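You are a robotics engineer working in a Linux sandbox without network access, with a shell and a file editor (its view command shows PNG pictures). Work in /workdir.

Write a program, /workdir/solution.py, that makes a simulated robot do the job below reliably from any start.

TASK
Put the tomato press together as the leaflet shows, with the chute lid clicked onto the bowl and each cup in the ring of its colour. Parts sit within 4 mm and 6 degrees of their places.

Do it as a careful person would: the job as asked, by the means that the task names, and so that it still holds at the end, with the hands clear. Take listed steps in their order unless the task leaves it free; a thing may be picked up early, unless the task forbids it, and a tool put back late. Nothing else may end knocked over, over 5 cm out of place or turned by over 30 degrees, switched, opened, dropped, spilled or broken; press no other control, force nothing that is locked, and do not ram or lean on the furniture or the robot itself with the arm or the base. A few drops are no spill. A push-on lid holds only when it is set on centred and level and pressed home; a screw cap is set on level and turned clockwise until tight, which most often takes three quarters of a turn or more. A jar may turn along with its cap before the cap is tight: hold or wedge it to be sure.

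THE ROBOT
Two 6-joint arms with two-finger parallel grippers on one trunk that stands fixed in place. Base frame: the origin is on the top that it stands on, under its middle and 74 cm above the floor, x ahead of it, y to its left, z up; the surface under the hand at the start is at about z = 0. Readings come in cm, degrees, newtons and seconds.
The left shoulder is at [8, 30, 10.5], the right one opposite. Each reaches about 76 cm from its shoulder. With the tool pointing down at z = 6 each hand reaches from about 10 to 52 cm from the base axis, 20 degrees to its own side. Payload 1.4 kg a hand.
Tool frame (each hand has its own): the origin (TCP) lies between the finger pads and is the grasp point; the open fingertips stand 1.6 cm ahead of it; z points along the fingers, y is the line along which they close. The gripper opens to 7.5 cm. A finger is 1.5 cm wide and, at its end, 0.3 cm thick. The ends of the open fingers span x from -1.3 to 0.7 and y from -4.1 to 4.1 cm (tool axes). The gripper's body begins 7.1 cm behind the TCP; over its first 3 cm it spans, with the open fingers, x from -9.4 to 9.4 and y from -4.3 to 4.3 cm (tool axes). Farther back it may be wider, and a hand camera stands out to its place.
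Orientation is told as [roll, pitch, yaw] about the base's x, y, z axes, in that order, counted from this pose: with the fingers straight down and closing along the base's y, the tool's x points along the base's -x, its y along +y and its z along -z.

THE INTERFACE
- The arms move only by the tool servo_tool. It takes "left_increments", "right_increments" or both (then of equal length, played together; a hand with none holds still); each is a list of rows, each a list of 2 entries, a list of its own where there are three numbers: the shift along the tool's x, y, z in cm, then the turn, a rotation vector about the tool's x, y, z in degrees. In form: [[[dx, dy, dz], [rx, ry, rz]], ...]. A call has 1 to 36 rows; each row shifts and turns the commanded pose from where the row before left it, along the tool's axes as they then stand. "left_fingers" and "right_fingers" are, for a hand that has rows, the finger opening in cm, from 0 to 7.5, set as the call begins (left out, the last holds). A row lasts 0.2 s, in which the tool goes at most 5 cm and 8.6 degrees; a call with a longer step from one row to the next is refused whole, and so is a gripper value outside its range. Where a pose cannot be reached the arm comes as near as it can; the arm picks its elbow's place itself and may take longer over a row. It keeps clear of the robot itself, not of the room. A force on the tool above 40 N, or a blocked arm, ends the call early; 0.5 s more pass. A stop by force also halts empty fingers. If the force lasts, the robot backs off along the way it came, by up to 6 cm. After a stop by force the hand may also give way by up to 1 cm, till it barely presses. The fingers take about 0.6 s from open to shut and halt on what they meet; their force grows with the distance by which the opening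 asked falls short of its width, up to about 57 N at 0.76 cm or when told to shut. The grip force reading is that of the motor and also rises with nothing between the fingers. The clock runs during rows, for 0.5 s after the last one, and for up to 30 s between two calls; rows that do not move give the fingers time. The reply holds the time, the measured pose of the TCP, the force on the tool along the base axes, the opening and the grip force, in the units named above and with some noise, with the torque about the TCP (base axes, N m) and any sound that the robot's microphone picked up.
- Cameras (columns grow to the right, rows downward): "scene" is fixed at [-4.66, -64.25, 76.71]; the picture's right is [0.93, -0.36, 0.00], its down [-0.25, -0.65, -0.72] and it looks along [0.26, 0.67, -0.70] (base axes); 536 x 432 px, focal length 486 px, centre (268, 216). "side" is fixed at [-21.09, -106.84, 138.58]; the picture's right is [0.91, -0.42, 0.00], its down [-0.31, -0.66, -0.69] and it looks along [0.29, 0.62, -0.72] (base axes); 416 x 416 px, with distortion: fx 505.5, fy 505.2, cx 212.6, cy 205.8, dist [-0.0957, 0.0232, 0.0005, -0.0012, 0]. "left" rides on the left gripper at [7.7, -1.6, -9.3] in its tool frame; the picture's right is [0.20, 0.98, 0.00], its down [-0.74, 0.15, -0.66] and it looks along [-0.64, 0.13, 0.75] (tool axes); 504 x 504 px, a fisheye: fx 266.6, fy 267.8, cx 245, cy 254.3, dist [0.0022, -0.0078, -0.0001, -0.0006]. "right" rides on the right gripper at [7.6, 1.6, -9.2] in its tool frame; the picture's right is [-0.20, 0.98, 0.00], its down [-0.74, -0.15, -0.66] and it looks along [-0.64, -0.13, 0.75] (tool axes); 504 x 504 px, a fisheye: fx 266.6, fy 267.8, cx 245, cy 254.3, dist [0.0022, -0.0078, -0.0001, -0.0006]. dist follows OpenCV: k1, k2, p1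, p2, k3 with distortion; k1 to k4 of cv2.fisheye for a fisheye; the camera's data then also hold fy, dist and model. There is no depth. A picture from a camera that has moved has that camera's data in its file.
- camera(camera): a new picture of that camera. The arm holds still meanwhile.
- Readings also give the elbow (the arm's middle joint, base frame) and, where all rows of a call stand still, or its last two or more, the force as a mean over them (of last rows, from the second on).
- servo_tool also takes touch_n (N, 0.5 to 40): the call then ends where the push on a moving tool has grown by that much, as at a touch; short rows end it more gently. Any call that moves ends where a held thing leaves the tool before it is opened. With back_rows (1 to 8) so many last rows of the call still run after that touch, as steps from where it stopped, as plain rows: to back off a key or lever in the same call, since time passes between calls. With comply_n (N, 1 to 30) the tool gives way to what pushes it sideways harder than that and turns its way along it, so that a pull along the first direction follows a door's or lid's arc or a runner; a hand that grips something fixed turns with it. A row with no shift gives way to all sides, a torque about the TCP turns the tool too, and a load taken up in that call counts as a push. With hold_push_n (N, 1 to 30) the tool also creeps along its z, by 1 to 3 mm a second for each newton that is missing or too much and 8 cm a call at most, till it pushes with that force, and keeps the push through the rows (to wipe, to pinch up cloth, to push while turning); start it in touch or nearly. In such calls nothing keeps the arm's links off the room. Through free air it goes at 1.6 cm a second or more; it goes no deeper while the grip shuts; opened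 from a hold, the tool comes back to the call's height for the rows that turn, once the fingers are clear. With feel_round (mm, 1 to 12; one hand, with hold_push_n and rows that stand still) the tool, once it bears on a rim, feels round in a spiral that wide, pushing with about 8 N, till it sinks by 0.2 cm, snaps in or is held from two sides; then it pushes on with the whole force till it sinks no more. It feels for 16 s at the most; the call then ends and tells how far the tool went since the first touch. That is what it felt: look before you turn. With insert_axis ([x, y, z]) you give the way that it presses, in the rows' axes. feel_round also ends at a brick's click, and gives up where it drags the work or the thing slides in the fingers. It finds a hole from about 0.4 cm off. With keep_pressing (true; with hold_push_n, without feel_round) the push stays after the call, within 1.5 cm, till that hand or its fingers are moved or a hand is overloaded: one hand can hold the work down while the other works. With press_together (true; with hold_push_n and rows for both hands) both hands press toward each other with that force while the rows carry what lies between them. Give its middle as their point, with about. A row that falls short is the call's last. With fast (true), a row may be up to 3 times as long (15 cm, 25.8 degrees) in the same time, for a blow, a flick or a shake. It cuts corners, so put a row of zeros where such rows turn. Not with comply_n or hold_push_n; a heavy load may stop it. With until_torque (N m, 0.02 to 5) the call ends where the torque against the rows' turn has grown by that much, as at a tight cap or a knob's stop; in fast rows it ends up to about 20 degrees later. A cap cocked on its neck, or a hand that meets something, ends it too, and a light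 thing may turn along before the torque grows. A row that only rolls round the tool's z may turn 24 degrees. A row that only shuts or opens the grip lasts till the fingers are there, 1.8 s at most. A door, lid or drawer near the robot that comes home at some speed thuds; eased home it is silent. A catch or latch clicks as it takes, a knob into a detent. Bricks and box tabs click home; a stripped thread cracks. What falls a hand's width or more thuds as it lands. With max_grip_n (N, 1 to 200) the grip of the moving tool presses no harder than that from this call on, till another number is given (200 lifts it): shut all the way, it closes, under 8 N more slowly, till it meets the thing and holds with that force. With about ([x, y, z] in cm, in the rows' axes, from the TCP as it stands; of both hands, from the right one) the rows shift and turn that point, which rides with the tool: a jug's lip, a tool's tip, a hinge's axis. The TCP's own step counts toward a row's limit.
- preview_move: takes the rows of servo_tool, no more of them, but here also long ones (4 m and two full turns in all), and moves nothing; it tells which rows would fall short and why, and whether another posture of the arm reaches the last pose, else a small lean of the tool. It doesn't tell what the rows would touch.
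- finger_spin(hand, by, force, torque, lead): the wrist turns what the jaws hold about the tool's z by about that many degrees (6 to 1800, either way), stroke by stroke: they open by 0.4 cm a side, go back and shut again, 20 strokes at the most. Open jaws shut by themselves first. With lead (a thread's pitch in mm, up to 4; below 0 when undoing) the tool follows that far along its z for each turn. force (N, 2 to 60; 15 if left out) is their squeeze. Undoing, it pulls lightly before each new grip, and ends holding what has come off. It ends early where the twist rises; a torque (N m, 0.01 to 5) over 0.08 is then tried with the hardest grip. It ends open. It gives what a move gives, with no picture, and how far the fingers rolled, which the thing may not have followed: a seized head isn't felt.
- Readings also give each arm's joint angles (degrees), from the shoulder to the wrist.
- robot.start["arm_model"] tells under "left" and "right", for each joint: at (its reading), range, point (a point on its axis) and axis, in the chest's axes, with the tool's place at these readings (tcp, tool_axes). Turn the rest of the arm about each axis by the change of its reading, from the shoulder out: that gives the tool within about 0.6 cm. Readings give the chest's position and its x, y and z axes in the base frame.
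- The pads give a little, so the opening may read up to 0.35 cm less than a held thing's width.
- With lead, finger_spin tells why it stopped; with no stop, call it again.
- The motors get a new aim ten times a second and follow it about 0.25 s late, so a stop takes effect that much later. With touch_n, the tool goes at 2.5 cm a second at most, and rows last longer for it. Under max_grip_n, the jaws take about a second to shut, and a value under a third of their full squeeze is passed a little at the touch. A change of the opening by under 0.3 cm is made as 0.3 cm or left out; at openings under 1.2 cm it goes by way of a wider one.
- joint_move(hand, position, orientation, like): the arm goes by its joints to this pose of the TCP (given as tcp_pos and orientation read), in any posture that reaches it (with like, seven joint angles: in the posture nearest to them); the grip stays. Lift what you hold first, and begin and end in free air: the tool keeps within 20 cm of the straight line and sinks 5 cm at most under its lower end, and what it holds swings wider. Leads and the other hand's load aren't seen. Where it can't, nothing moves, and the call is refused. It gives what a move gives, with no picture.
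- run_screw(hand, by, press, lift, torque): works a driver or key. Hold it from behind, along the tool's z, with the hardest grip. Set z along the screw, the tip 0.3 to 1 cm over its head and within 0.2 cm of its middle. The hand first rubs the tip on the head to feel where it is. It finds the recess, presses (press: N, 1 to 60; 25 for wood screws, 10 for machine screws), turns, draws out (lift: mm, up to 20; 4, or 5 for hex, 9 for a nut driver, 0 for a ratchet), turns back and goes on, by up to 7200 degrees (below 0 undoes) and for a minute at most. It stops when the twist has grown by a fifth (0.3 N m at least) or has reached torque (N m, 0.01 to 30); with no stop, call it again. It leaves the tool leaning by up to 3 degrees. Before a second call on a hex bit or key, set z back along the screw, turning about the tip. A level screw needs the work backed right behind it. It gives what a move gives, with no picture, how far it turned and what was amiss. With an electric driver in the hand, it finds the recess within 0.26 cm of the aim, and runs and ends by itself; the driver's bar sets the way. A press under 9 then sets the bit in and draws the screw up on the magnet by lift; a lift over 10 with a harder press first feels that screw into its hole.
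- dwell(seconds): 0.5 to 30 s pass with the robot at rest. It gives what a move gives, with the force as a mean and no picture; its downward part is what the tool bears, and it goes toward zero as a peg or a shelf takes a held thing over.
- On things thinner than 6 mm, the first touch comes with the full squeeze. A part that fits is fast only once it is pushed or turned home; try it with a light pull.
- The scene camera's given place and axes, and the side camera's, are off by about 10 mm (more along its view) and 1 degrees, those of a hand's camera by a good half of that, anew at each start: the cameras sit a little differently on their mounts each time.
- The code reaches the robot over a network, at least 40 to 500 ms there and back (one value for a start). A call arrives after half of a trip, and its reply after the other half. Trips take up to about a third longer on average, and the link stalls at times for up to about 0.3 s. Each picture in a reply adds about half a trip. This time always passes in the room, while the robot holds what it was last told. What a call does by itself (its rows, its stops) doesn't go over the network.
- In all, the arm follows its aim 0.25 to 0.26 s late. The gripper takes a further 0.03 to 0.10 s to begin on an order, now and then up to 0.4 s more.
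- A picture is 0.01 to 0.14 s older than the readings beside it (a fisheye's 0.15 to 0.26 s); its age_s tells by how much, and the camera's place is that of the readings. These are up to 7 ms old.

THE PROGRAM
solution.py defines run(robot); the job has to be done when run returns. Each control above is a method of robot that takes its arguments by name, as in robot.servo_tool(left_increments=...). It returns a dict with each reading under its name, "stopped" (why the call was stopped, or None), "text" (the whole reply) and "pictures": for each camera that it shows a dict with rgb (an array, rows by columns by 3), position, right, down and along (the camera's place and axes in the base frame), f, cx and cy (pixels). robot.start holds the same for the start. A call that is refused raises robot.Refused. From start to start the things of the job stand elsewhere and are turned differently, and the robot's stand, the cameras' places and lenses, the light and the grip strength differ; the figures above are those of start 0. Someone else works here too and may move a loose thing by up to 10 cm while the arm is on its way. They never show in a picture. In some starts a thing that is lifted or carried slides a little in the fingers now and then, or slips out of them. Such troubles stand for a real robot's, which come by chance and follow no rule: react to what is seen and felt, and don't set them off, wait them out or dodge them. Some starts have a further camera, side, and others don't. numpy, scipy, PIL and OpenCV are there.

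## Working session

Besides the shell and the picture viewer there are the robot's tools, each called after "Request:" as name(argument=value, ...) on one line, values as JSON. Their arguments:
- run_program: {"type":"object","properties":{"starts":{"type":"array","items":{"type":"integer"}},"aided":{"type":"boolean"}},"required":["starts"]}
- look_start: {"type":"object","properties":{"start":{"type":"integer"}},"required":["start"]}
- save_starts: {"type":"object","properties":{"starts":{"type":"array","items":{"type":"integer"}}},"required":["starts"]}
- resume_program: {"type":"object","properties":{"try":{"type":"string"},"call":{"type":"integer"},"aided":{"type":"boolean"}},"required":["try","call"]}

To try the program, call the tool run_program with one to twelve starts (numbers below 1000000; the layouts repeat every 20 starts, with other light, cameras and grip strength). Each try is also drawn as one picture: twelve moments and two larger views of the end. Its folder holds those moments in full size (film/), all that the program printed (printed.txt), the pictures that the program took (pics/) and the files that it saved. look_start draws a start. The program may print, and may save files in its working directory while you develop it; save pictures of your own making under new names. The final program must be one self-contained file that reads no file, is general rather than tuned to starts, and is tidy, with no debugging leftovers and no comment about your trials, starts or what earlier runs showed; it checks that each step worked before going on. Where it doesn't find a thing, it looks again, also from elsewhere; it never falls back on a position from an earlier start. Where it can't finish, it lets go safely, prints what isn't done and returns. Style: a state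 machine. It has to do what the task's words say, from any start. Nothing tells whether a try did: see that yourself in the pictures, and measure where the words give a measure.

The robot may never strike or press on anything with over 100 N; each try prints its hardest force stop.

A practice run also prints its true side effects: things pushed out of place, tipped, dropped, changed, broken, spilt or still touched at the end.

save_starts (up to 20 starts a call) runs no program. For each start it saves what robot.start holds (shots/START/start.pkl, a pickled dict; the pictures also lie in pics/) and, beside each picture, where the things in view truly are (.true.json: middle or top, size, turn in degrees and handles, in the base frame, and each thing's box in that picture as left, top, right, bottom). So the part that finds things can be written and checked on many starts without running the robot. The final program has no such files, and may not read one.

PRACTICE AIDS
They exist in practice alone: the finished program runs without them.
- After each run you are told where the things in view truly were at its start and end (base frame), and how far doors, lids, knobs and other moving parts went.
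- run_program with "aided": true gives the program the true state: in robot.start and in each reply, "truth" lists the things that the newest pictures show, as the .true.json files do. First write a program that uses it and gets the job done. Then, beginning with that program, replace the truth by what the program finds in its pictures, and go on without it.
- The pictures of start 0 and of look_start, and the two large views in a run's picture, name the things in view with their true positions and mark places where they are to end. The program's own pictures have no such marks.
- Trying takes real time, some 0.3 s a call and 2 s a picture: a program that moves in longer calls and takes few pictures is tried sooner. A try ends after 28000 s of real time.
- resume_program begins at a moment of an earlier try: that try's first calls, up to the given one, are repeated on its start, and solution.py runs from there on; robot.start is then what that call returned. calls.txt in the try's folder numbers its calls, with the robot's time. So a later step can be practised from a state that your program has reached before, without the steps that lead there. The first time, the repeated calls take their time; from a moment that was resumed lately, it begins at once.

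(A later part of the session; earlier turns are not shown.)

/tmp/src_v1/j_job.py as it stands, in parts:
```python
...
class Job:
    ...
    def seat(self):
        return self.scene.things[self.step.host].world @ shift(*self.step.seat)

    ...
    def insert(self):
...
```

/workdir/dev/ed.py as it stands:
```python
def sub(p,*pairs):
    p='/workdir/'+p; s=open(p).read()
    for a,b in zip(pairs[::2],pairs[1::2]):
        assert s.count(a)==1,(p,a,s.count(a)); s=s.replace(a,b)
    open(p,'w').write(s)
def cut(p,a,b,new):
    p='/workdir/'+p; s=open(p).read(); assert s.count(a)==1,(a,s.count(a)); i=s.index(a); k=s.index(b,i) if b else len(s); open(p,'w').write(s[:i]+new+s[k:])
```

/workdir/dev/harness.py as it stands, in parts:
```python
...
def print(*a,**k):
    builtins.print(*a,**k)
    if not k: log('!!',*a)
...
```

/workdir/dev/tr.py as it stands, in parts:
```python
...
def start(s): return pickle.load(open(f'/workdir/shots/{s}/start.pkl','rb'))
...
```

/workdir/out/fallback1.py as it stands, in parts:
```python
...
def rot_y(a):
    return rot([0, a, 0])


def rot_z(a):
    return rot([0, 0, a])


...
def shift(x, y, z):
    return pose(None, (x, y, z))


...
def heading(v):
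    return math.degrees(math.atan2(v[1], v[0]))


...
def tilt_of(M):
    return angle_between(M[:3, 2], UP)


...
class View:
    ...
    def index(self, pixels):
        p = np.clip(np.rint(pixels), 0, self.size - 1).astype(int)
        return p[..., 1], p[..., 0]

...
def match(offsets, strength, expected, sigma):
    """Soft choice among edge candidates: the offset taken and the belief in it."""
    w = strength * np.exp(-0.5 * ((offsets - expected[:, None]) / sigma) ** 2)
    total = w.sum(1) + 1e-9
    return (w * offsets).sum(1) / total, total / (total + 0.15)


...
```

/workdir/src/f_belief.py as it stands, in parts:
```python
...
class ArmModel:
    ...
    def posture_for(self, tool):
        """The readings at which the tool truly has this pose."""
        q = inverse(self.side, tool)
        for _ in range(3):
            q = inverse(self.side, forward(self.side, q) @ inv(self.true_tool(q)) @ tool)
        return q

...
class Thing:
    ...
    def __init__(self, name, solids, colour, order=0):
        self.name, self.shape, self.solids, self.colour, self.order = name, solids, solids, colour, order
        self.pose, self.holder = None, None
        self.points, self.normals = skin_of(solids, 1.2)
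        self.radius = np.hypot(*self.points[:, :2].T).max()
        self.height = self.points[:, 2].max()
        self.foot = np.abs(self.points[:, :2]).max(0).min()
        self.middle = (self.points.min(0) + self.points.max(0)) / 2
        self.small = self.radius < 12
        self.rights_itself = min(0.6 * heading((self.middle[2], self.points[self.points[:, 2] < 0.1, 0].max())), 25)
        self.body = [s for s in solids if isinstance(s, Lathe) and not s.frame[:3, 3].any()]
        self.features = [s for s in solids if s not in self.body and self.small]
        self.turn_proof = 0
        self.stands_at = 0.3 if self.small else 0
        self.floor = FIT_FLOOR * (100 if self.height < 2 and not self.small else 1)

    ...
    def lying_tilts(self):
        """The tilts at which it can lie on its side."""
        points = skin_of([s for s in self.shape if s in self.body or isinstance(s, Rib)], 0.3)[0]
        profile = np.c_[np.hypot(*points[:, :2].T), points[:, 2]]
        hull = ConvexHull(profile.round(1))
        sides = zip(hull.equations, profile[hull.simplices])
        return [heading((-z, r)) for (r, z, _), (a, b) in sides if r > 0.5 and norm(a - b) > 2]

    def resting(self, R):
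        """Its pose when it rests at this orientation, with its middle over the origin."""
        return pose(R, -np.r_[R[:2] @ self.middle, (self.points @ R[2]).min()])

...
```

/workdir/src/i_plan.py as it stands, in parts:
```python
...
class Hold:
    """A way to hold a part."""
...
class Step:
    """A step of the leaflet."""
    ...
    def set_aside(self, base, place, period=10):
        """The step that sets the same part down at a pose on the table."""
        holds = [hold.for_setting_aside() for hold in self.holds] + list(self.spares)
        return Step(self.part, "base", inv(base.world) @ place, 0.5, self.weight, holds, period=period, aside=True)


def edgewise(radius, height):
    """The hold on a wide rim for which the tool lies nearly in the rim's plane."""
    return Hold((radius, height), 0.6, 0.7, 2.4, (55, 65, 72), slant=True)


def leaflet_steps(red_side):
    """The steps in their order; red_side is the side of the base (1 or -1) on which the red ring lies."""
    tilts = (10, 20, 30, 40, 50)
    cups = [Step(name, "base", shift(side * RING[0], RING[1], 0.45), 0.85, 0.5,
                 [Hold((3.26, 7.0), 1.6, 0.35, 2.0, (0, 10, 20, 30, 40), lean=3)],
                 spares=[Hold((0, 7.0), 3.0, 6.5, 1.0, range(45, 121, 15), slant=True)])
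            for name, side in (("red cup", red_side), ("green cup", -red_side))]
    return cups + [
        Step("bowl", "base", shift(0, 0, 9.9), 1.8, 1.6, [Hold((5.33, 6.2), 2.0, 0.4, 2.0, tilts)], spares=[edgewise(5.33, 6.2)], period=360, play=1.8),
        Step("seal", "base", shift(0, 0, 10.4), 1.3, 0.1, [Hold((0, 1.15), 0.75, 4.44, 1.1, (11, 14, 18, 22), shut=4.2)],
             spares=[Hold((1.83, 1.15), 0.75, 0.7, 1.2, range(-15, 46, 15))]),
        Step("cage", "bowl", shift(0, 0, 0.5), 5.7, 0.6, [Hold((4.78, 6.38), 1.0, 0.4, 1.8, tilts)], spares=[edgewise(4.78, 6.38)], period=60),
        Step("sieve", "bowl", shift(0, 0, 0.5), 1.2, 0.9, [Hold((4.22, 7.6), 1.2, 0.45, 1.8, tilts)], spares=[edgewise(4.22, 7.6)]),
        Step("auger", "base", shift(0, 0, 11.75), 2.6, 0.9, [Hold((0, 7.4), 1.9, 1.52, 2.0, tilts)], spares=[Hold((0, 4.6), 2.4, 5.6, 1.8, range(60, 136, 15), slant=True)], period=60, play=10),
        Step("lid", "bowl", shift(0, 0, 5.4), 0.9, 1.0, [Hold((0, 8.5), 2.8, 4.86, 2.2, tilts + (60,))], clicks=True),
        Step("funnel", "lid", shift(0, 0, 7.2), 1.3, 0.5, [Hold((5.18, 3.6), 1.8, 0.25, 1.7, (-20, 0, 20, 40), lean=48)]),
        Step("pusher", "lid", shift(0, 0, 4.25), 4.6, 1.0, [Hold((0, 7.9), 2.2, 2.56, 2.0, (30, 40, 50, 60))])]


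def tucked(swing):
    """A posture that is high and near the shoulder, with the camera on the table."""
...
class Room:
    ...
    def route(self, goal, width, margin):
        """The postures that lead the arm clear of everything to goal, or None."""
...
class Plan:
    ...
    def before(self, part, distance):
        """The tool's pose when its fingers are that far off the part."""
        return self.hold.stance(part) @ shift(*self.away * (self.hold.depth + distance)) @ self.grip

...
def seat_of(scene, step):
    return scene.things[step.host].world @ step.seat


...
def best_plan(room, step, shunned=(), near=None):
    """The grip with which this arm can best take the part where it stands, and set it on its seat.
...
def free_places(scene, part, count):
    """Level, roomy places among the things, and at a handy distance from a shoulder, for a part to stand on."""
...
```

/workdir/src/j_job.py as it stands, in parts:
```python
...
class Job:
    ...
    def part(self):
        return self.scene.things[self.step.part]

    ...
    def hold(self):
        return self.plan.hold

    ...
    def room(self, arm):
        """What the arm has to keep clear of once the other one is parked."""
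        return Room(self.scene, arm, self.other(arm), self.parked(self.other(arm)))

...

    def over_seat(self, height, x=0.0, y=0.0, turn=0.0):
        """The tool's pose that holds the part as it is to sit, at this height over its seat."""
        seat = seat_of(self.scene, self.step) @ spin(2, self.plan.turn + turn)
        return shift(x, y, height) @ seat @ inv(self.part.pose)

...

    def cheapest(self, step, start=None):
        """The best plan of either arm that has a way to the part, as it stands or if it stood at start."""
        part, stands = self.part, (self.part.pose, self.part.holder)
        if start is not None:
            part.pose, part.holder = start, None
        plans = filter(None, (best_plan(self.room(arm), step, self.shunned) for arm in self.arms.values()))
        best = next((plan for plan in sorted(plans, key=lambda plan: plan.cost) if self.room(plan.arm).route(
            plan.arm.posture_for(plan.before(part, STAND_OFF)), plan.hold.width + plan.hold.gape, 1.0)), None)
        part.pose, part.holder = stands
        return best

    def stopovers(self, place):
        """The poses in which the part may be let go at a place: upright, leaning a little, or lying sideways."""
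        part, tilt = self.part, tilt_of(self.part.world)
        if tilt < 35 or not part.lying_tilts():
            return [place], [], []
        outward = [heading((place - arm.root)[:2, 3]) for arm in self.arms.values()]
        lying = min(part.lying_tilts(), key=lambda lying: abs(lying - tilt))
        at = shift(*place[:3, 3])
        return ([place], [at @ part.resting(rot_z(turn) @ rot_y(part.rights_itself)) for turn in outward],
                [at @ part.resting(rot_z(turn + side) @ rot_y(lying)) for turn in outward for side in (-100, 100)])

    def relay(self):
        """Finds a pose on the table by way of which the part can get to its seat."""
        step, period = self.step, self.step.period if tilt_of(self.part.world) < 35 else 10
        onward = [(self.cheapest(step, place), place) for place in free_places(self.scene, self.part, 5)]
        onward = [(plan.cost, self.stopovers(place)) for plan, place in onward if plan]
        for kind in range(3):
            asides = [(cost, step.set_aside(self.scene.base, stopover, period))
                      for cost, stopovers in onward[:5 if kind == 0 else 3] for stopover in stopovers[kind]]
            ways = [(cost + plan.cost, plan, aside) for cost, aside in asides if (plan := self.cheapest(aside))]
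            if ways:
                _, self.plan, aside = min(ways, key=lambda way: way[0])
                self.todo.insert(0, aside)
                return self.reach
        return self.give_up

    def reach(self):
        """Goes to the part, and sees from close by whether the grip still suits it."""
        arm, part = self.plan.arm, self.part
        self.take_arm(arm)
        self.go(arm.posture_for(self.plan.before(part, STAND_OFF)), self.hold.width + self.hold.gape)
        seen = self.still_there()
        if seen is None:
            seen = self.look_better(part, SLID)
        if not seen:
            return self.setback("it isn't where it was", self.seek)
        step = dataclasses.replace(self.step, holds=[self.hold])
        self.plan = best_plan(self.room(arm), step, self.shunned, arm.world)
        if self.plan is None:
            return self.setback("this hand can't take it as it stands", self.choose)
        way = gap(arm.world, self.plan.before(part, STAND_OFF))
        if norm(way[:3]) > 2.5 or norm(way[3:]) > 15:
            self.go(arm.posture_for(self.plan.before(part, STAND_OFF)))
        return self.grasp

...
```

```bash
cd /workdir/dev; cat ed.py; cat t20.py; cat t13.py; cat harness.py; cat drop.py; cat build.py; cat lg.sh
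```

```text
def sub(p,*pairs):
    p='/workdir/'+p; s=open(p).read()
    for a,b in zip(pairs[::2],pairs[1::2]):
        assert s.count(a)==1,(p,a,s.count(a)); s=s.replace(a,b)
    open(p,'w').write(s)
def cut(p,a,b,new):
    p='/workdir/'+p; s=open(p).read(); assert s.count(a)==1,(a,s.count(a)); i=s.index(a); k=s.index(b,i) if b else len(s); open(p,'w').write(s[:i]+new+s[k:])
# offline coverage of lying parts
from t13 import *
from multiprocessing import Pool
def one(a):
    name,seed=a; rng=np.random.default_rng(seed); s=int(rng.integers(20)); j=setup(s); S=j.scene; t0=time.time()
    while j.step.part!=name:
        S.put(j.part,None,seat_of(S,j.step),STANDING); j.todo.pop(0)
    t=j.part
    if t.pose is None: return None
    p0=t.world[:2,3]
    for k in range(200):
        tilt=t.lying_tilts()[-1 if name in('auger','lid') else 0]+0*rng.random()
        W=pose(rot_z(rng.uniform(0,360)),[*(p0+rng.normal(size=2)*6),.3])@t.resting(rot_y(tilt)@rot_z(rng.uniform(0,360)))
        P=apply(W,t.points)
        if all(distance_to([x for x in o.solids if x.drawn],o.world,P,3).min()>0 for o in S.known() if o is not t) and P[:,0].min()>10: break
    S.put(t,None,W,STANDING); c=apply(W,t.middle); line=f'{name} s{s} at {c[0]:.0f},{c[1]:.0f} tilt {tilt:.0f} top-> {heading(W[:,2]):.0f}:'
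    for hop in range(4):
        p=j.cheapest(j.step)
        if p is None:
            if j.relay().__name__!='reach': return line+f' FAIL {time.time()-t0:.0f}s'
            p=j.plan
        st=j.step; line+=f" {p.arm.name[0]}{tilt_of(p.grip@pose(TOOL_DOWN)):.0f}h{st.holds.index(p.hold)}{'L' if tilt_of(st.seat)>30 else 'T' if tilt_of(st.seat)>5 else 'A' if st.aside else 'S'} c{p.cost:.0f}"
        if not st.aside: break
        E=seat_of(S,st)@pose(rot_z(p.turn)); S.put(t,None,E if tilt_of(E)>30 else pose(turn_onto(E[:3,2],UP)@E[:3,:3],[*E[:2,3],.3]),STANDING); j.todo.pop(0)
    return line+f' {time.time()-t0:.0f}s'
if __name__=='__main__':
    for r in Pool(2).imap(one,[(n.replace('_',' '),k) for n in sys.argv[2:] for k in range(int(sys.argv[1]))]):
        if r: print(r,flush=True)
# offline planning on true layouts
from sv import *
class Fake:
    def __init__(s,n): s.start=start(n)
def setup(s):
    j=Job(Fake(s)); j.todo=leaflet_steps(1); j.lookouts=None; tr=truth(s); S=j.scene
    for n,t in S.things.items():
        if NAMES[n] in tr: S.put(t,None,tpose(n,tr[NAMES[n]]),STANDING)
    for a in j.arms.values(): a.q=j.parked(a)
    return j
if __name__=='__main__':
  for s in map(int,sys.argv[1:]):
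    j=setup(s); S=j.scene; line=[]; T0=time.time()
    while j.todo:
        st=j.step; t=j.part; seat=seat_of(S,st)
        if t.pose is None: line.append(st.part+' unseen'); S.put(t,None,seat,STANDING); j.todo.pop(0); continue
        p=j.cheapest(st)
        if p is None:
            t0=time.time(); r=j.relay(); line.append(f'{st.part} RELAY {r.__name__} {time.time()-t0:.0f}s')
            if r.__name__!='reach': S.put(t,None,seat,STANDING); j.todo.pop(0); continue
            st=j.step; seat=seat_of(S,st); p=j.plan
        a=p.arm; q0=a.q; hv=hover_height(S,st)
        def route(q,w):
            R=j.room(a); r=R.route(q,w,2)
            return str(len(r)) if r else 'm' if R.route(q,w,1) else 'X'
        r1=route(a.posture_for(p.before(t,STAND_OFF)),p.hold.width+p.hold.gape)
        W=t.world; a.q=a.posture_for(W@p.grip); S.put(t,a,W,STANDING); a.q=a.posture_for(raised(W,2)@p.grip)
        seat=seat@pose(rot_z(p.turn)); hq=a.posture_for(raised(seat,hv)@p.grip)
        r2=route(hq,p.hold.width); a.q=hq
        S.put(t,None,seat,STANDING); r3=route(q0,p.hold.width+.8); a.q=q0; j.todo.pop(0)
        line.append(f"{st.part[:5]} {a.name[0]}{tilt_of(p.grip@pose(TOOL_DOWN)):.0f} d{p.drop} c{p.cost:.1f} r{r1}{r2}{r3}")
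    print(s,'|'.join(line),round(time.time()-T0),flush=True)
# dev harness: logs, overlays, state dumps, resume
import sys; sys.path.insert(0,'/workdir/dev')
for _f in ('/workdir/dev/lib.py',): exec(open(_f).read())
from sv import NAMES,tpose
import builtins,traceback
cv2.setNumThreads(1)
CFG=json.load(open('/workdir/dev/cfg.json'))
TM={}; LOG=open('log.txt','w'); TILES=[]; ST={'calls':0,'looks':0,'state':'','truth':{},'reply':None}
def log(*a): builtins.print(*a,file=LOG,flush=True)
def print(*a,**k):
    builtins.print(*a,**k)
    if not k: log('!!',*a)
def f2(v): return ' '.join(f'{x:.2f}' for x in np.ravel(v))
class Proxy:
    def __init__(s,r): s._r=r; s.start=r.start; s.Refused=r.Refused
    def __getattr__(s,k):
        f=getattr(s._r,k)
        def g(**kw):
            ST['calls']+=1; t0=time.time(); r=f(**kw); TM[k]=TM.get(k,0)+time.time()-t0; TM['n'+k]=TM.get('n'+k,0)+1; TM['rows']=TM.get('rows',0)+sum(len(v) for a,v in kw.items() if 'incre' in a)
            if k!='camera': ST['reply']=r
            if r.get('truth'):
                T=r['truth']; T=T['things'] if isinstance(T,dict) else T
                ST['truth']={**{n:t for n,t in ST['truth'].items() if 'base' in n},**{t['name']:t for t in T}}
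            odd=[l for l in r['text'].split('\n') if l and not l.startswith(('left_','right_','t:','chest','head','left joints allow','right joints allow','truth','taken'))]
            if odd and k!='camera': log('    ##',k,{a:b for a,b in kw.items() if 'incre' not in a and a not in('like','position','orientation')},' | '.join(odd)[:400])
            return r
        return g
def wrapm(cls,name,after):
    f=getattr(cls,name)
    def g(s,*a,**k):
        r=f(s,*a,**k); after(s,r,*a,**k); return r
    g.__name__=name; setattr(cls,name,g)
def after_follow(s,r,postures,free=True,push=0,**k):
    e=(forward(s.side,s.q)-forward(s.side,postures[-1]))[:3,3]; R=ST['reply']
    log(f'    move#{ST["calls"]} {s.name[0]} n{len(postures)} err {f2(e)} dq {np.abs(s.q-postures[-1]).max():.1f} F {R[s.name+"_force"]} w {s.width}'+('' if free else f' push {push}'))
    builtins.print(json.dumps(dict(c=ST['calls'],arm=s.name,free=free,push=push,n=len(postures),causes=ST.pop('causes',None),short=(postures[-1]-s.q).tolist(),lag=(inverse(s.side,s.aim)-s.q).tolist(),est=s.lag.tolist(),q=s.q.tolist(),held=ST.get('held'),at=list(s.weight_at),F=R[s.name+'_force'],T=R[s.name+'_ft_torque'])),file=LAGS,flush=True)
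wrapm(Arm,'follow',after_follow)
wrapm(Arm,'learn_lag',lambda s,r,causes,*a: ST.update(causes=causes.tolist())); LAGS=open('lags.jsonl','w')
wrapm(Scene,'put',lambda s,r,t,h,*a: ST.update(held=t.name if isinstance(h,Arm) else None if ST.get('held')==t.name else ST.get('held')))
wrapm(Arm,'set_fingers',lambda s,r,*a,**k: log(f'    fingers {a[0]:.2f} -> {s.width} {ST["reply"][s.name+"_grasp_force"]}'))
_accept=Scene.accept; FITS=[]
def accept(s,arm,view,thing,f,floor):
    M=inv(arm.camera)@thing.world; r=_accept(s,arm,view,thing,f,floor)
    if r is not None: FITS.append((thing,r,f,gap(M,f.pose),s.blockers(arm,thing)))
    return r
Scene.accept=accept
wrapm(Scene,'find',lambda s,r,arm,view,thing,*a: ST['state']!='survey' and log('    find',thing.name,r,f2(thing.world[:3,3]) if r else ''))
def after_look(j,r,watched=None,*a,**k):
    ST['looks']+=1; arm=j.arm
    log(f'  look{ST["looks"]}#{ST["calls"]} {arm.name[0]}',r,'; '.join(f"{t.name} {f.score:.2f}/{f.count:.0f} d{np.linalg.norm(g[:3]):.2f} a{np.linalg.norm(g[3:5]):.1f}"+('' if ok else ' MISS') for t,ok,f,g,b in FITS))
    if j.todo and j.plan and j.part.pose is not None:
        O=j.off_seat(j.step); off=f'off seat {f2(O[:3,3])} tilt {tilt_of(O):.1f} yaw {heading(O[:,0]):.1f}'
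        if j.holding: log('     inhand',f2(gap(inv(j.plan.grip),j.part.pose)),'|',off)
        elif j.part.holder is not None: log('     '+off)
        T=ST['truth']; n=NAMES[j.part.name]
        if n in T and NAMES['base'] in T:
            t=T[n]; B=tpose('base',T[NAMES['base']]); E=inv(j.scene.base.world)@j.part.world; log('     truth',f2(apply(inv(B),t['centre'])),t['foot_top_z'],'tilt',t['tilt'],'yaw',round(wrap(t['yaw']-T[NAMES['base']]['yaw']),1),'| est',f2(apply(E,[0,-.45*(j.part.name=='bowl'),t['size'][2]/2])),f'yaw {heading(E[:,0]):.0f}')
    im=np.ascontiguousarray(cv2.resize((255*(j.view.rgb[:,:,::-1]/255.)**.75).astype(np.uint8),None,fx=2,fy=2,interpolation=cv2.INTER_CUBIC))
    for t,ok,f,g,b in FITS:
        for u in Outline(j.view,t.solids,f.pose,b,300).pixels: cv2.circle(im,tuple(np.rint((2*u+.5)*8).astype(int)),8,((255,0,255) if t is watched else (0,255,255)) if ok else (0,0,255),-1,cv2.LINE_AA,3)
    cv2.putText(im,f'{ST["looks"]} {j.step.part if j.todo else ""} {ST["state"]}',(5,25),0,.8,(0,255,255),2)
    cv2.imwrite(f'look{ST["looks"]:03d}.jpg',im,[1,85]); FITS.clear()
wrapm(Job,'look',after_look)
def dump(j):
    b=j.scene.belief; nm=lambda h:None if h is None else h.name
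    return dict(cov=b.cov,rows={m.name:r for m,r in b.rows.items()},calls=ST['calls'],looks=ST['looks'],red=j.scene.red_side,
        steps={k:[(s.part,s.seat,s.period) if s.aside else s.part for s in getattr(j,k)] for k in('todo','done')},
        arms={n:{k:v for k,v in vars(a).items() if k not in('robot','belief')} for n,a in j.arms.items()},arm=j.arm.name,
        things={n:(t.pose,nm(t.holder),t.turn_proof,[s.frame for s in t.solids]) for n,t in j.scene.things.items()},
        job={k:v for k,v in vars(j).items() if k not in('robot','scene','arms','arm','view','plan','todo','done','undone')},view=j.view and j.view.lens,
        plan=j.plan and {**vars(j.plan),'arm':j.plan.arm.name,'hold':vars(j.plan.hold)},state=ST['state'])
def load(j,d):
    b=j.scene.belief; M={**j.arms,**j.scene.things,None:None}
    b.cov=d['cov']; b.rows={M[n]:r for n,r in d['rows'].items()}; ST['calls']=d['calls']; ST['looks']=d['looks']; j.scene.red_side=d['red']
    for n,a in d['arms'].items(): vars(j.arms[n]).update(a)
    for n,(p,h,tp,fr) in d['things'].items():
        t=M[n]; t.pose,t.holder,t.turn_proof=p,M[h],tp
        if n=='seal': t.solids=[copy.copy(t.shape[0])]; t.solids[0].frame=fr[0]
    S={s.part:s for s in leaflet_steps(math.copysign(1,d['red']))}
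    for k,v in d['steps'].items(): setattr(j,k,[S[s] if isinstance(s,str) else S[s[0]].set_aside(j.scene.base,j.scene.base.world@s[1],s[2]) for s in v])
    vars(j).update(d['job']); j.arm=M[d['arm']]
    if d['view'] is not None: j.view=View({**d['view'],'rgb':cv2.imdecode(d['view']['rgb'],1) if d['view']['rgb'].ndim<3 else d['view']['rgb']})
    if d['plan']: j.plan=Plan(**{**d['plan'],'arm':M[d['plan']['arm']],'hold':Hold(**d['plan']['hold'])})
_src=open('/workdir/src/j_job.py').read(); import re
STATES=sorted(set(re.findall(r'def (\w+)\(self\):',_src[_src.index('# The states'):])))
def wraps(n):
    f=getattr(Job,n)
    def g(j):
        ST['state']=n; d=dump(j)
        if d['view'] is not None: d['view']={**d['view'],'rgb':cv2.imencode('.jpg',j.view.rgb,[1,97 if n in('seek','lost') else 30])[1]}
        pickle.dump(d,open(f'state{ST["calls"]:03d}_{n}.pkl','wb'))
        log(f'{n} #{ST["calls"]}',(j.step.part+' aside'*j.step.aside) if j.todo else '',f'{time.time()-T0:.0f}s')
        if n=='choose' and j.todo and j.step.part==CFG.get('until'): return None
        r=f(j)
        if n=='begin': FITS.clear(); log('  missing',[t.name for t in j.scene.things.values() if t.pose is None],'red',round(j.scene.red_side))
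        if n in('choose','reach','carry') and j.plan: p=j.plan; log(f'  plan {p.arm.name} tilt {tilt_of(p.grip@pose(TOOL_DOWN)):.0f} drop {p.drop} cost {p.cost:.1f}')
        return r
    g.__name__=n; setattr(Job,n,g)
for _n in STATES: wraps(_n)
T0=time.time()
if CFG.get('extra'): exec(open(CFG['extra']).read())
def run(robot):
    global T0; T0=time.time()
    r=Proxy(robot)
    try:
        if CFG.get('resume'):
            d=pickle.load(open(CFG['resume'],'rb')); r.start=start(0); j=Job(r); load(j,d); j.run(getattr(j,d['state']))
        else:
            j=Job(r); j.run(j.rise)
    except Exception: log('!! CRASH',traceback.format_exc()); raise
    log('end',f'{time.time()-T0:.0f}s',{k:round(v) for k,v in TM.items()},'cpu',round(time.process_time()))
# dev: lets a part go early in its carry
RNG=np.random.default_rng(int(abs(time.time()*1000))%10**6)
_fol=Arm.follow
def follow(s,postures,*a,**k):
    if ST.get('drop') and ST['state']=='carry':
        h=ST.pop('drop'); P=np.array(postures); z=forward(s.side,P)[:,2,3]-forward(s.side,s.q)[2,3]
        n=max(int(np.argmax(z>min(h,z.max()-.5))),2)
        _fol(s,P[:n]); _fol(s,P[n:n+3],fingers=min(s.width+2.5,7.5)); log('DROPPED from',round(z[n]+2,1))
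        s.command([s.aim]*4,0.0 if ST['dropped']!='seal' else 4.2)
        raise Stopped('the held thing left the tool')
    return _fol(s,postures,*a,**k)
Arm.follow=follow
_grasp=Job.grasp; ONCE=set()
def grasp(j):
    r=_grasp(j)
    if r.__name__=='carry' and j.step.part not in ONCE and j.step.part in CFG.get('drop',[j.step.part]) and RNG.random()<CFG.get('chance',1):
        ST['drop']=RNG.uniform(2,11); ST['dropped']=j.step.part
    ONCE.add(j.step.part)
    return r
Job.grasp=grasp
if CFG.get('stat'):
    _ls=leaflet_steps
    def leaflet_steps(side):
        S=_ls(side); Z={'base':0,'bowl':9.9,'lid':15.3}
        return [dataclasses.replace(s,host='base',seat=shift(0,0,Z[s.host])@s.seat) for s in S]
    def recover(j):
        p=j.part; a=j.arm; n=NAMES[p.name]; x,y=p.world[:2,3]; a.weight=0
        j.scene.put(p,None,pose(None,(x,y,.3)),STANDING); ST['state']='stat'
        j.go(tucked(a.q[0])); p.pose=None; ST['truth'].pop(n,None); j.look(reach=60); t=ST['truth'].get(n)
        ST['state']='stat'; d=dump(j); d['truth']=t; d['part']=p.name; d['near']=(x,y); pickle.dump(d,open(f'fell_{p.name.replace(" ","")}.pkl','wb'))
        f=j.scene.find(a,j.view,p)
        builtins.print(p.name,t and (round(math.hypot(t['centre'][0]-x,t['centre'][1]-y)),t['tilt'],t['foot_top_z'][0]),f,end='; ')
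        j.todo.pop(0); j.setbacks=0; j.shunned=[]
        return j.choose
    Job.recover=recover
    Job.setback=lambda j,w,s:(log('!!',w),s)[1]
    def give_up(j): j.todo.pop(0); return j.choose
    Job.give_up=give_up
import glob,sys
doc='''"""Puts the tomato press together with two soft arms and their hand cameras.

The things are found by fitting the edges of their models to the pictures. One Kalman filter takes all the fits in,
and so also learns where the tools truly are. A state machine (Job) then takes the leaflet's steps in turn: it chooses
an arm and a grip, takes the part, centres it over its seat by sight, lowers it by feel, and checks how it sits.
"""
'''
parts=[open(f).read().strip('\n') for f in sorted(glob.glob('/workdir/src/*.py'))]
out=doc+'\n'+'\n\n\n'.join(parts)+'\n'
open(sys.argv[1] if len(sys.argv)>1 else '/workdir/out/final.py','w').write(out)
print(len(out.split('\n')),'lines')
#!/bin/bash
# lg.sh RUN [from-regex] [lines]
f=/workdir/runs/$1/log.txt
if [ -n "$2" ]; then sed -n "/$2/,\$p" $f; else cat $f; fi | sed -E 's/(look[^;]*;[^;]*;[^;]*);.*/\1/' | cut -c1-170 | head -${3:-80}
```

```bash
cd /workdir/dev; cat > /tmp/e1.py <<'EOF'
from ed import *
sub('src/f_belief.py',
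"""        self.rights_itself = min(0.6 * heading((self.middle[2], self.points[self.points[:, 2] < 0.1, 0].max())), 25)
""","",
"""    def resting(self, R):""",
"""    def safe_lean(self):
        \"\"\"A tilt from which it falls back onto its foot.\"\"\"
        return min(0.6 * heading((self.middle[2], self.points[self.points[:, 2] < 0.1, 0].max())), 25)

    def resting(self, R):""")
sub('src/i_plan.py',
"""        Step("bowl", "base", shift(0, 0, 9.9), 1.8, 1.6, [Hold((5.33, 6.2), 2.0, 0.4, 2.0, tilts)], spares=[edgewise(5.33, 6.2)], period=360, play=1.8),
        Step("seal", "base", shift(0, 0, 10.4), 1.3, 0.1, [Hold((0, 1.15), 0.75, 4.44, 1.1, (11, 14, 18, 22), shut=4.2)],
             spares=[Hold((1.83, 1.15), 0.75, 0.7, 1.2, range(-15, 46, 15))]),
        Step("cage", "bowl", shift(0, 0, 0.5), 5.7, 0.6, [Hold((4.78, 6.38), 1.0, 0.4, 1.8, tilts)], spares=[edgewise(4.78, 6.38)], period=60),
        Step("sieve", "bowl", shift(0, 0, 0.5), 1.2, 0.9, [Hold((4.22, 7.6), 1.2, 0.45, 1.8, tilts)], spares=[edgewise(4.22, 7.6)]),
        Step("auger", "base", shift(0, 0, 11.75), 2.6, 0.9, [Hold((0, 7.4), 1.9, 1.52, 2.0, tilts)], spares=[Hold((0, 4.6), 2.4, 5.6, 1.8, range(60, 136, 15), slant=True)], period=60, play=10),
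""",
"""        Step("bowl", "base", shift(0, 0, 9.9), 1.8, 1.6, [Hold((5.33, 6.2), 2.0, 0.4, 2.0, tilts)],
             spares=[edgewise(5.33, 6.2)], period=360, play=1.8),
        Step("seal", "base", shift(0, 0, 10.4), 1.3, 0.1,
             [Hold((0, 1.15), 0.75, 4.44, 1.1, (11, 14, 18, 22), shut=4.2)],
             spares=[Hold((1.83, 1.15), 0.75, 0.7, 1.2, range(-15, 46, 15))]),
        Step("cage", "bowl", shift(0, 0, 0.5), 5.7, 0.6, [Hold((4.78, 6.38), 1.0, 0.4, 1.8, tilts)],
             spares=[edgewise(4.78, 6.38)], period=60),
        Step("sieve", "bowl", shift(0, 0, 0.5), 1.2, 0.9, [Hold((4.22, 7.6), 1.2, 0.45, 1.8, tilts)],
             spares=[edgewise(4.22, 7.6)]),
        Step("auger", "base", shift(0, 0, 11.75), 2.6, 0.9, [Hold((0, 7.4), 1.9, 1.52, 2.0, tilts)],
             spares=[Hold((0, 4.6), 2.4, 5.6, 1.8, range(60, 136, 15), slant=True)], period=60, play=10),
""")
sub('src/j_job.py','rot_y(part.rights_itself)','rot_y(part.safe_lean())')
EOF
python /tmp/e1.py 2>&1 || (cp /tmp/e1.py ./e1.py; python e1.py; rm e1.py); export OMP_NUM_THREADS=1 OPENBLAS_NUM_THREADS=1; timeout 570 python t20.py 8 auger red_cup sieve
```

```text
Traceback (most recent call last):
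  File "/tmp/e1.py", line 1, in <module>
    from ed import *
ModuleNotFoundError: No module named 'ed'
auger s17 at 13,-28 tilt 118 top-> -97: FAIL 34s
auger s9 at 16,-26 tilt 118 top-> 52: FAIL 36s
auger s16 at 19,-59 tilt 118 top-> -67: r120h1L c6 l75h1T c11 r30h0S c4 75s
auger s16 at 29,-76 tilt 118 top-> 155: FAIL 34s
auger s14 at 20,-63 tilt 118 top-> 138: FAIL 35s
auger s13 at 28,-29 tilt 118 top-> -174: l105h1L c12 l120h1L c5 l120h1L c5 l120h1L c5 141s
auger s8 at 18,-9 tilt 118 top-> 158: r120h1L c7 r120h1L c6 r120h1L c6 r120h1L c6 168s
auger s18 at 16,-17 tilt 118 top-> 35: l75h1T c11 l30h0S c4 33s
red cup s17 at 27,-26 tilt 87 top-> 15: r90h1T c12 r20h0S c3 21s
red cup s9 at 28,-19 tilt 87 top-> 147: r40h0S c8 1s
red cup s16 at 15,-63 tilt 87 top-> -39: r75h1T c10 r10h0S c3 10s
red cup s16 at 18,-58 tilt 87 top-> -127: r75h1T c7 r10h0S c3 14s
red cup s14 at 34,-75 tilt 87 top-> -9: r120h1L c9 r90h1L c8 l40h0S c7 64s
red cup s13 at 24,-25 tilt 87 top-> 85: r90h1L c8 r90h1L c12 r90h1L c12 r90h1L c12 87s
red cup s8 at 30,-13 tilt 87 top-> 133: r75h1T c11 r20h0S c3 23s
red cup s18 at 16,-21 tilt 87 top-> -75: r40h0S c8 1s
sieve s17 at 21,50 tilt 81 top-> 15: l65h1A c5 l30h0S c8 19s
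sieve s9 at 20,46 tilt 81 top-> 119: l40h0S c10 1s
sieve s16 at 29,8 tilt 81 top-> 20: l55h1A c4 r30h0S c8 22s
sieve s16 at 22,31 tilt 81 top-> 58: l55h1A c4 r30h0S c8 22s
sieve s14 at 27,8 tilt 81 top-> -9: r50h0S c12 1s
sieve s13 at 24,59 tilt 81 top-> -174: l30h0S c10 1s
sieve s8 at 22,57 tilt 81 top-> -62: l30h0S c9 1s
sieve s18 at 19,53 tilt 81 top-> -64: l40h0S c14 1s
```

```bash
cd /workdir/dev; cat > e1.py <<'EOF'
from ed import *
cut('src/j_job.py','    def stopovers(self, place):','    def reach(self):',
'''    def relay(self):
        """Finds a pose on the table by way of which the part can get to its seat.

        A part that has fallen over may have to be let go leaning, or first be laid down another way round."""
        step, part, base = self.step, self.part, self.scene.base
        upright = tilt_of(part.world) < 35 or not part.lying_tilts()
        onward = [(plan.cost, place) for place in free_places(self.scene, part, 5)
                  if (plan := self.cheapest(step, place))]
        stands = [(cost, step.set_aside(base, place, step.period if upright else 10)) for cost, place in onward]
        way = self.cheapest_of(stands)
        if not way and not upright:
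            leans = self.stopovers(onward[:3], part.safe_lean(), [0])
            lying = min(part.lying_tilts(), key=lambda tilt: abs(tilt - tilt_of(part.world)))
            way = self.cheapest_of(leans) or next((
                way for _, lay in self.stopovers(onward[:3], lying, [0, 50, -50, 100, -100])
                if (way := self.cheapest_of([(0, lay)])) and self.cheapest_of(leans[:2], seat_of(self.scene, lay))), None)
        if not way:
            return self.give_up
        self.plan, aside = way
        self.todo.insert(0, aside)
        return self.reach

''')
sub('src/j_job.py','''    def cheapest(self, step, start=None):
        """The best plan of either arm that has a way to the part, as it stands or if it stood at start."""
        part, stands = self.part, (self.part.pose, self.part.holder)
        if start is not None:
            part.pose, part.holder = start, None
        plans = filter(None, (best_plan(self.room(arm), step, self.shunned) for arm in self.arms.values()))
        best = next((plan for plan in sorted(plans, key=lambda plan: plan.cost) if self.room(plan.arm).route(
            plan.arm.posture_for(plan.before(part, STAND_OFF)), plan.hold.width + plan.hold.gape, 1.0)), None)
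        part.pose, part.holder = stands
        return best

''','',
'''    def over_seat(self, height''','''    def cheapest(self, step, start=None):
        """The best plan of either arm that has a way to the part, as it stands or if it stood at start."""
        part, stands = self.part, (self.part.pose, self.part.holder)
        if start is not None:
            part.pose, part.holder = start, None
        plans = filter(None, (best_plan(self.room(arm), step, self.shunned) for arm in self.arms.values()))
        best = next((plan for plan in sorted(plans, key=lambda plan: plan.cost) if self.room(plan.arm).route(
            plan.arm.posture_for(plan.before(part, STAND_OFF)), plan.hold.width + plan.hold.gape, 1.0)), None)
        part.pose, part.holder = stands
        return best

    def cheapest_of(self, steps, start=None):
        """The best plan, and its step, for any of some steps that are given with what they cost later on."""
        ways = [(cost + plan.cost, (plan, step)) for cost, step in steps if (plan := self.cheapest(step, start))]
        return min(ways, key=lambda way: way[0], default=(0, None))[1]

    def stopovers(self, places, tilt, turns):
        """Steps that leave the part at these places, tilted away from a shoulder or so many degrees off that way."""
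        poses = [(cost, shift(*place[:3, 3]), heading((place - arm.root)[:2, 3]) + turn)
                 for cost, place in places for turn in turns for arm in self.arms.values()]
        return [(cost, self.step.set_aside(self.scene.base, at @ self.part.resting(rot_z(turn) @ rot_y(tilt))))
                for cost, at, turn in poses]

    def over_seat(self, height''')
EOF
python e1.py; rm e1.py; export OMP_NUM_THREADS=1 OPENBLAS_NUM_THREADS=1; timeout 570 python t20.py 8 auger red_cup
```

```text
auger s17 at 13,-28 tilt 118 top-> -97: FAIL 46s
auger s9 at 16,-26 tilt 118 top-> 52: FAIL 36s
auger s16 at 19,-59 tilt 118 top-> -67: r135h1L c6 l75h1T c12 r30h0S c4 38s
auger s16 at 29,-76 tilt 118 top-> 155: FAIL 40s
auger s14 at 20,-63 tilt 118 top-> 138: FAIL 32s
auger s13 at 28,-29 tilt 118 top-> -174: FAIL 95s
auger s8 at 18,-9 tilt 118 top-> 158: r120h1L c8 r75h1T c19 l30h0S c4 79s
auger s18 at 16,-17 tilt 118 top-> 35: l75h1T c11 l30h0S c4 15s
red cup s17 at 27,-26 tilt 87 top-> 15: r90h1T c12 r20h0S c3 15s
red cup s9 at 28,-19 tilt 87 top-> 147: r40h0S c8 1s
red cup s16 at 15,-63 tilt 87 top-> -39: r75h1T c10 r10h0S c3 10s
red cup s16 at 18,-58 tilt 87 top-> -127: r75h1T c7 r10h0S c3 10s
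red cup s14 at 34,-75 tilt 87 top-> -9: r105h1L c10 l45h0A c7 r10h0S c3 41s
red cup s13 at 24,-25 tilt 87 top-> 85: r90h1L c10 l45h0A c11 l20h0S c3 34s
red cup s8 at 30,-13 tilt 87 top-> 133: r75h1T c11 r20h0S c3 29s
red cup s18 at 16,-21 tilt 87 top-> -75: r40h0S c8 1s
```

```bash
cd /workdir; ls runs | tail -30 | tr '\n' ' '; echo; ls runs/017* | head -30; grep -c . runs/017*/log.txt
```

```text
014_start0 014_start1 014_start10 014_start16 014_start3 014_start4 014_start5 014_start7 015_start11 015_start12 015_start13 015_start14 015_start15 015_start17 015_start18 015_start19 015_start25 015_start6 015_start8 015_start9 016_start20 016_start21 016_start22 017_start0 017_start11 017_start12 017_start13 017_start2 017_start7 018_start1 
runs/017_start0:
calls.txt
fell_auger.pkl
fell_bowl.pkl
fell_cage.pkl
fell_funnel.pkl
fell_greencup.pkl
fell_lid.pkl
fell_pusher.pkl
fell_redcup.pkl
fell_seal.pkl
fell_sieve.pkl
film
film.png
lags.jsonl
log.txt
look001.jpg
look002.jpg
look003.jpg
look004.jpg
look005.jpg
look006.jpg
look007.jpg
look008.jpg
look009.jpg
look010.jpg
look011.jpg
look012.jpg
look013.jpg
look014.jpg
runs/017_start0/log.txt:316
runs/017_start11/log.txt:301
runs/017_start12/log.txt:567
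runs/017_start13/log.txt:662
runs/017_start2/log.txt:289
runs/017_start7/log.txt:316
```

```bash
cd /workdir; grep -H '^!!' runs/01[3-6]*/log.txt | cut -c1-170 | grep -v 'put together' | head -70
```

```text
runs/013_start10/log.txt:!! seal: it doesn't sit right
runs/013_start10/log.txt:!! seal: no grip takes it from where it is to its seat
runs/013_start10/log.txt:!! Not put in place: seal, cage, sieve, auger, lid, funnel, pusher.
runs/013_start16/log.txt:!! bowl: no grip takes it from where it is to its seat
runs/013_start16/log.txt:!! seal: it isn't in the fingers
runs/013_start16/log.txt:!! seal: it doesn't go onto its seat
runs/013_start16/log.txt:!! seal: it isn't in the fingers
runs/013_start16/log.txt:!! The seal was not found.
runs/013_start16/log.txt:!! Not put in place: seal, cage, sieve, auger, lid, funnel, pusher.
runs/013_start2/log.txt:!! red cup: it isn't where it was
runs/013_start3/log.txt:!! seal: no grip takes it from where it is to its seat
runs/013_start3/log.txt:!! seal: it doesn't go onto its seat
runs/013_start3/log.txt:!! seal: it isn't in the fingers
runs/013_start3/log.txt:!! The seal was not found.
runs/013_start3/log.txt:!! Not put in place: seal, cage, sieve, auger, lid, funnel, pusher.
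runs/014_start1/log.txt:!! the arm was stopped: out of reach
runs/014_start16/log.txt:!! bowl: no grip takes it from where it is to its seat
runs/014_start3/log.txt:!! seal: no grip takes it from where it is to its seat
runs/014_start5/log.txt:!! seal: no grip takes it from where it is to its seat
runs/014_start5/log.txt:!! pusher: the arm was stopped: stopped in row 13 (left hand): the held thing left the tool; the commanded pose is now the measured one
runs/014_start5/log.txt:!! pusher: it isn't in the fingers
runs/014_start5/log.txt:!! The pusher was not found.
runs/014_start5/log.txt:!! Not put in place: pusher.
runs/015_start18/log.txt:!! seal: the fingers met it
runs/015_start18/log.txt:!! seal: it left the fingers over its seat
runs/015_start18/log.txt:!! seal: the arm was stopped: out of reach
runs/015_start18/log.txt:!! seal: it isn't where it was
runs/015_start19/log.txt:!! seal: it left the fingers over its seat
runs/015_start19/log.txt:!! seal: it isn't to be seen on its seat
runs/015_start25/log.txt:!! seal: no grip takes it from where it is to its seat
runs/015_start25/log.txt:!! auger: the arm was stopped: out of reach
runs/015_start25/log.txt:!! auger: the arm was stopped: out of reach
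runs/015_start6/log.txt:!! bowl: the arm was stopped: stopped in row 8 (left hand): the held thing left the tool; the commanded pose is now the measured one
runs/015_start6/log.txt:!! bowl: it isn't in the fingers
runs/015_start6/log.txt:!! funnel: it isn't where it was
runs/015_start9/log.txt:!! seal: it doesn't sit right
runs/015_start9/log.txt:!! seal: the arm was stopped: stopped in row 9 (left hand): the held thing left the tool; the commanded pose is now the measured one
runs/015_start9/log.txt:!! seal: it doesn't go onto its seat
runs/015_start9/log.txt:!! seal: it doesn't go onto its seat
runs/015_start9/log.txt:!! seal: it doesn't go onto its seat
runs/015_start9/log.txt:!! seal: it doesn't go onto its seat
runs/015_start9/log.txt:!! seal: it doesn't go onto its seat
runs/015_start9/log.txt:!! seal: it doesn't go onto its seat
runs/015_start9/log.txt:!! seal: it left the fingers over its seat
runs/015_start9/log.txt:!! cage: it isn't where it was
```

```bash
cd /workdir; grep -n -E 'MISS|^(choose|reach|carry|seek|grasp)|find|!!' runs/017_start7/log.txt | cut -c1-220 | head -70; cat runs/017_start7/printed.txt | head
```

```text
11:choose #8 red cup 100s
14:reach #9 red cup 115s
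19:grasp #11 red cup 124s
27:    find lid False 
28:  look3#18 r True red cup 0.76/152 d0.21 a1.9; green cup 0.81/93 d0.05 a0.1; funnel 0.74/173 d0.07 a0.1; lid 0.50/18 d0.03 a0.0 MISS; auger 0.76/145 d0.01 a0.2
31:carry #18 red cup 151s
35:!! the arm was stopped: the held thing left the tool
38:    find red cup False 
39:choose #23 green cup 176s
42:reach #24 green cup 188s
44:    find base False 
45:    find auger False 
46:  look5#27 l True green cup 0.72/150 d0.94 a1.6; base 0.09/221 d0.20 a0.2 MISS; funnel 0.57/59 d0.28 a0.4; lid 0.72/120 d0.10 a0.2; auger 0.35/83 d0.17 a0.1 MISS
49:grasp #27 green cup 210s
51:    find base False 
52:    find auger False 
53:  look6#29 l True green cup 0.74/144 d0.07 a0.2; base 0.06/214 d0.07 a0.1 MISS; funnel 0.63/57 d0.09 a0.1; lid 0.71/113 d0.05 a0.1; auger 0.33/84 d0.17 a0.1 MISS
59:    find base False 
60:    find auger False 
61:  look7#34 l True green cup 0.76/148 d0.19 a1.7; base 0.08/212 d0.21 a0.1 MISS; funnel 0.52/32 d0.10 a0.1; lid 0.72/113 d0.02 a0.1; auger 0.37/86 d0.17 a0.1 MISS
64:carry #34 green cup 243s
68:!! the arm was stopped: the held thing left the tool
70:    find base False 
71:    find auger False 
72:  look8#39 l None base 0.15/205 d0.44 a0.5 MISS; funnel 0.68/43 d0.40 a0.1; lid 0.52/33 d0.06 a0.1; cage 0.71/202 d0.27 a0.1; auger 0.37/45 d0.05 a0.1 MISS; seal 0.79/40 d0.03 a0.0; green tray 0.63/172 d0.18 a0.4; whi
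73:    find green cup True 22.64 -4.89 0.45
74:choose #39 bowl 272s
76:reach #39 bowl 273s
81:grasp #41 bowl 291s
93:carry #49 bowl 312s
97:!! the arm was stopped: the held thing left the tool
99:    find base False 
100:  look12#54 l None base 0.16/26 d0.40 a0.3 MISS; sieve 0.77/139 d0.44 a0.6; cage 0.73/215 d0.13 a0.1; pusher 0.80/76 d0.05 a0.1; seal 0.84/59 d0.04 a0.0; green tray 0.54/231 d0.23 a0.3
101:    find bowl True 37.38 45.14 0.42
102:choose #54 seal 344s
104:reach #54 seal 346s
106:    find base False 
107:  look13#56 l True bowl 0.70/121 d0.35 a0.2; seal 0.82/102 d0.17 a0.0; base 0.22/117 d0.20 a0.2 MISS; bowl 0.74/128 d0.12 a0.2; sieve 0.80/71 d0.14 a0.0; cage 0.65/298 d0.11 a0.1; pusher 0.75/120 d0.30 a0.4
110:grasp #56 seal 365s
112:    find base False 
113:  look14#58 l True seal 0.84/104 d0.10 a0.1; base 0.29/75 d0.31 a1.0 MISS; bowl 0.69/97 d0.05 a0.1; sieve 0.84/48 d0.05 a0.2; cage 0.61/280 d0.06 a0.1; pusher 0.70/126 d0.07 a0.3
119:    find base False 
120:  look15#63 l True seal 0.75/100 d0.08 a1.9; base 0.27/78 d0.21 a0.8 MISS; bowl 0.66/106 d0.13 a0.1; sieve 0.87/43 d0.03 a0.0; cage 0.62/275 d0.09 a0.0; pusher 0.71/126 d0.05 a0.3
123:carry #63 seal 394s
127:!! the arm was stopped: the held thing left the tool
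129:    find base False 
130:  look16#68 l None base 0.16/221 d0.48 a0.5 MISS; bowl 0.72/130 d0.20 a0.2; sieve 0.81/129 d0.10 a0.2; cage 0.67/210 d0.02 a0.1; pusher 0.74/76 d0.05 a0.1; green tray 0.61/254 d0.20 a0.2
131:    find seal True 30.31 33.95 0.15
132:choose #68 cage 418s
134:reach #68 cage 421s
139:grasp #70 cage 436s
147:    find base False 
148:  look19#77 l True cage 0.69/466 d0.31 a1.6; base 0.13/91 d0.13 a0.1 MISS; bowl 0.80/159 d0.17 a0.1; seal 0.83/35 d0.07 a0.1
151:carry #77 cage 465s
155:!! the arm was stopped: the held thing left the tool
157:    find base False 
158:  look20#82 l None base 0.14/225 d0.38 a0.3 MISS; bowl 0.75/132 d0.11 a0.2; sieve 0.80/130 d0.07 a0.2; pusher 0.76/76 d0.07 a0.1; seal 0.82/59 d0.05 a0.0; green tray 0.59/251 d0.12 a0.2
159:    find cage True 39.26 29.99 0.24
160:choose #82 sieve 493s
162:reach #82 sieve 494s
167:grasp #84 sieve 510s
178:carry #91 sieve 529s
182:!! the arm was stopped: the held thing left the tool
184:    find base False 
185:  look24#96 l None base 0.16/31 d0.14 a0.1 MISS; bowl 0.74/139 d0.13 a0.3; cage 0.73/217 d0.03 a0.1; pusher 0.78/77 d0.09 a0.1; seal 0.81/60 d0.03 a0.0; green tray 0.50/250 d0.13 a0.3 MISS
186:    find sieve False 
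187:choose #96 auger 548s
189:reach #96 auger 549s
194:grasp #99 auger 567s
206:    find funnel False 
red cup (10, 87, -1.1) False; green cup (4, 0, 1.3) True; bowl (2, 0, 0.4) True; seal (0, 0, 0.4) True; cage (3, 0, 0.4) True; sieve (1, 9, 0.0) False; auger (6, 0, 0.4) False; lid (2, 0, 0.4) False; funnel (4, 0, 0.4) False; pusher (5, 0, 0.4) True; The press is put together.
```

```bash
cd /workdir; grep -E -B1 -A3 "isn't where it was" runs/013_start2/log.txt runs/015_start6/log.txt runs/015_start9/log.txt | cut -c1-240 | head -40; grep -H ' find ' runs/01[3-6]*/log.txt | grep True | cut -c1-120
```

```text
runs/013_start2/log.txt-     truth 33.31 -5.43 3.90 [0.4, 7.4] tilt 0 yaw -2.0 | est 29.99 -12.99 3.65 yaw -120
runs/013_start2/log.txt:!! red cup: it isn't where it was
runs/013_start2/log.txt-  plan right tilt 10 drop 0.0 cost 2.8
runs/013_start2/log.txt-seek #11 red cup 77s
runs/013_start2/log.txt-    find red cup True 33.00 -34.67 0.31
--
runs/015_start6/log.txt-     truth 33.76 1.02 2.20 [0.4, 4.0] tilt 0 yaw -61.0 | est 41.50 5.03 2.04 yaw -151
runs/015_start6/log.txt:!! funnel: it isn't where it was
runs/015_start6/log.txt-  plan left tilt 51 drop 0.0 cost 4.5
runs/015_start6/log.txt-seek #196 funnel 985s
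runs/015_start6/log.txt-    find funnel True 36.75 -16.18 0.15
--
runs/015_start9/log.txt-     truth -21.76 4.13 4.30 [0.1, 8.5] tilt 8 yaw 2.0 | est -21.48 3.40 3.62 yaw -118
runs/015_start9/log.txt:!! cage: it isn't where it was
runs/015_start9/log.txt-seek #201 cage 909s
runs/015_start9/log.txt-    find cage False 
runs/015_start9/log.txt-    move#202 l n13 err 0.32 -0.35 -0.69 dq 1.6 F [0.6, 0.6, -2.6] w 2.22
runs/013_start16/log.txt:    find seal True 37.74 -9.97 0.28
runs/013_start2/log.txt:    find red cup True 33.00 -34.67 0.31
runs/014_start1/log.txt:    find auger True 16.69 -29.69 -0.05
runs/014_start4/log.txt:    find auger True 31.31 -35.58 0.22
runs/015_start18/log.txt:    find seal True 23.39 41.03 0.26
runs/015_start19/log.txt:    find seal True 27.64 24.42 0.26
runs/015_start25/log.txt:    find auger True 15.95 -24.09 0.02
runs/015_start6/log.txt:    find bowl True 40.98 57.37 0.45
runs/015_start6/log.txt:    find bowl True 40.87 57.35 0.40
runs/015_start6/log.txt:    find funnel True 36.75 -16.18 0.15
runs/015_start9/log.txt:    find cage True 37.43 31.35 0.30
```

```bash
cd /workdir; cat > /tmp/m.py <<'EOF'
import re,glob
order=['red cup','green cup','bowl','seal','cage','sieve','auger','lid','funnel','pusher']
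n=0;ne=0;none=0
for f in sorted(glob.glob('runs/01[45]*/log.txt')):
    st=None;part=None
    for l in open(f):
        m=re.match(r'(\w+) #\d+ (.*?)( aside)? \d+s',l)
        if m: st,part=m[1],m[2]; continue
        if l.startswith('  look') and part in order:
            placed=['base']+order[:order.index(part)]
            fits=[(a,float(b),int(c)) for a,b,c in re.findall(r'(?:True |False |None |; )([a-z ]+?) (\d\.\d\d)/(\d+)',l)]
            P=[x for x in fits if x[0] in placed]; n+=1
            if st in('carry','enter'):
                ne+=1
                if not P: none+=1; print('none',f[5:16],st,part)
            if P and all(x[1]<.5 for x in P): print(f[5:16],l.split()[0],st,part,P)
            elif st in('carry','enter') and any(x[0]=='base' and x[1]<.5 for x in P): print('   b',f[5:16],l.split()[0],st,part,P)
            for x in fits:
                if x[1]<.3 and x[2]>30 and 'tray' not in x[0]: print('      clear',f[5:16],l.split()[0],st,part,x)
print(n,ne,none)
EOF
python /tmp/m.py | cut -c1-200 | tail -90
```

```text
none 014_start16 carry bowl
none 014_start16 enter bowl
none 014_start3/ carry seal
none 014_start3/ enter seal
none 014_start5/ carry seal
none 014_start5/ enter seal
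      clear 014_start5/ look64#248 recover pusher ('pusher', 0.21, 118)
      clear 014_start5/ look65#250 lost pusher ('pusher', 0.14, 111)
      clear 015_start18 look24#102 carry seal ('seal', 0.2, 98)
      clear 015_start18 look25#106 recover seal ('seal', 0.29, 89)
      clear 015_start19 look22#91 carry seal ('seal', 0.21, 95)
none 015_start25 carry seal
none 015_start25 enter seal
      clear 015_start6/ look16#71 recover bowl ('bowl', 0.13, 251)
      clear 015_start6/ look17#73 lost bowl ('bowl', 0.12, 163)
      clear 015_start6/ look54#196 reach funnel ('funnel', 0.19, 228)
      clear 015_start9/ look35#194 enter seal ('bowl', 0.23, 268)
      clear 015_start9/ look38#201 grasp cage ('cage', 0.19, 470)
1279 416 8
```

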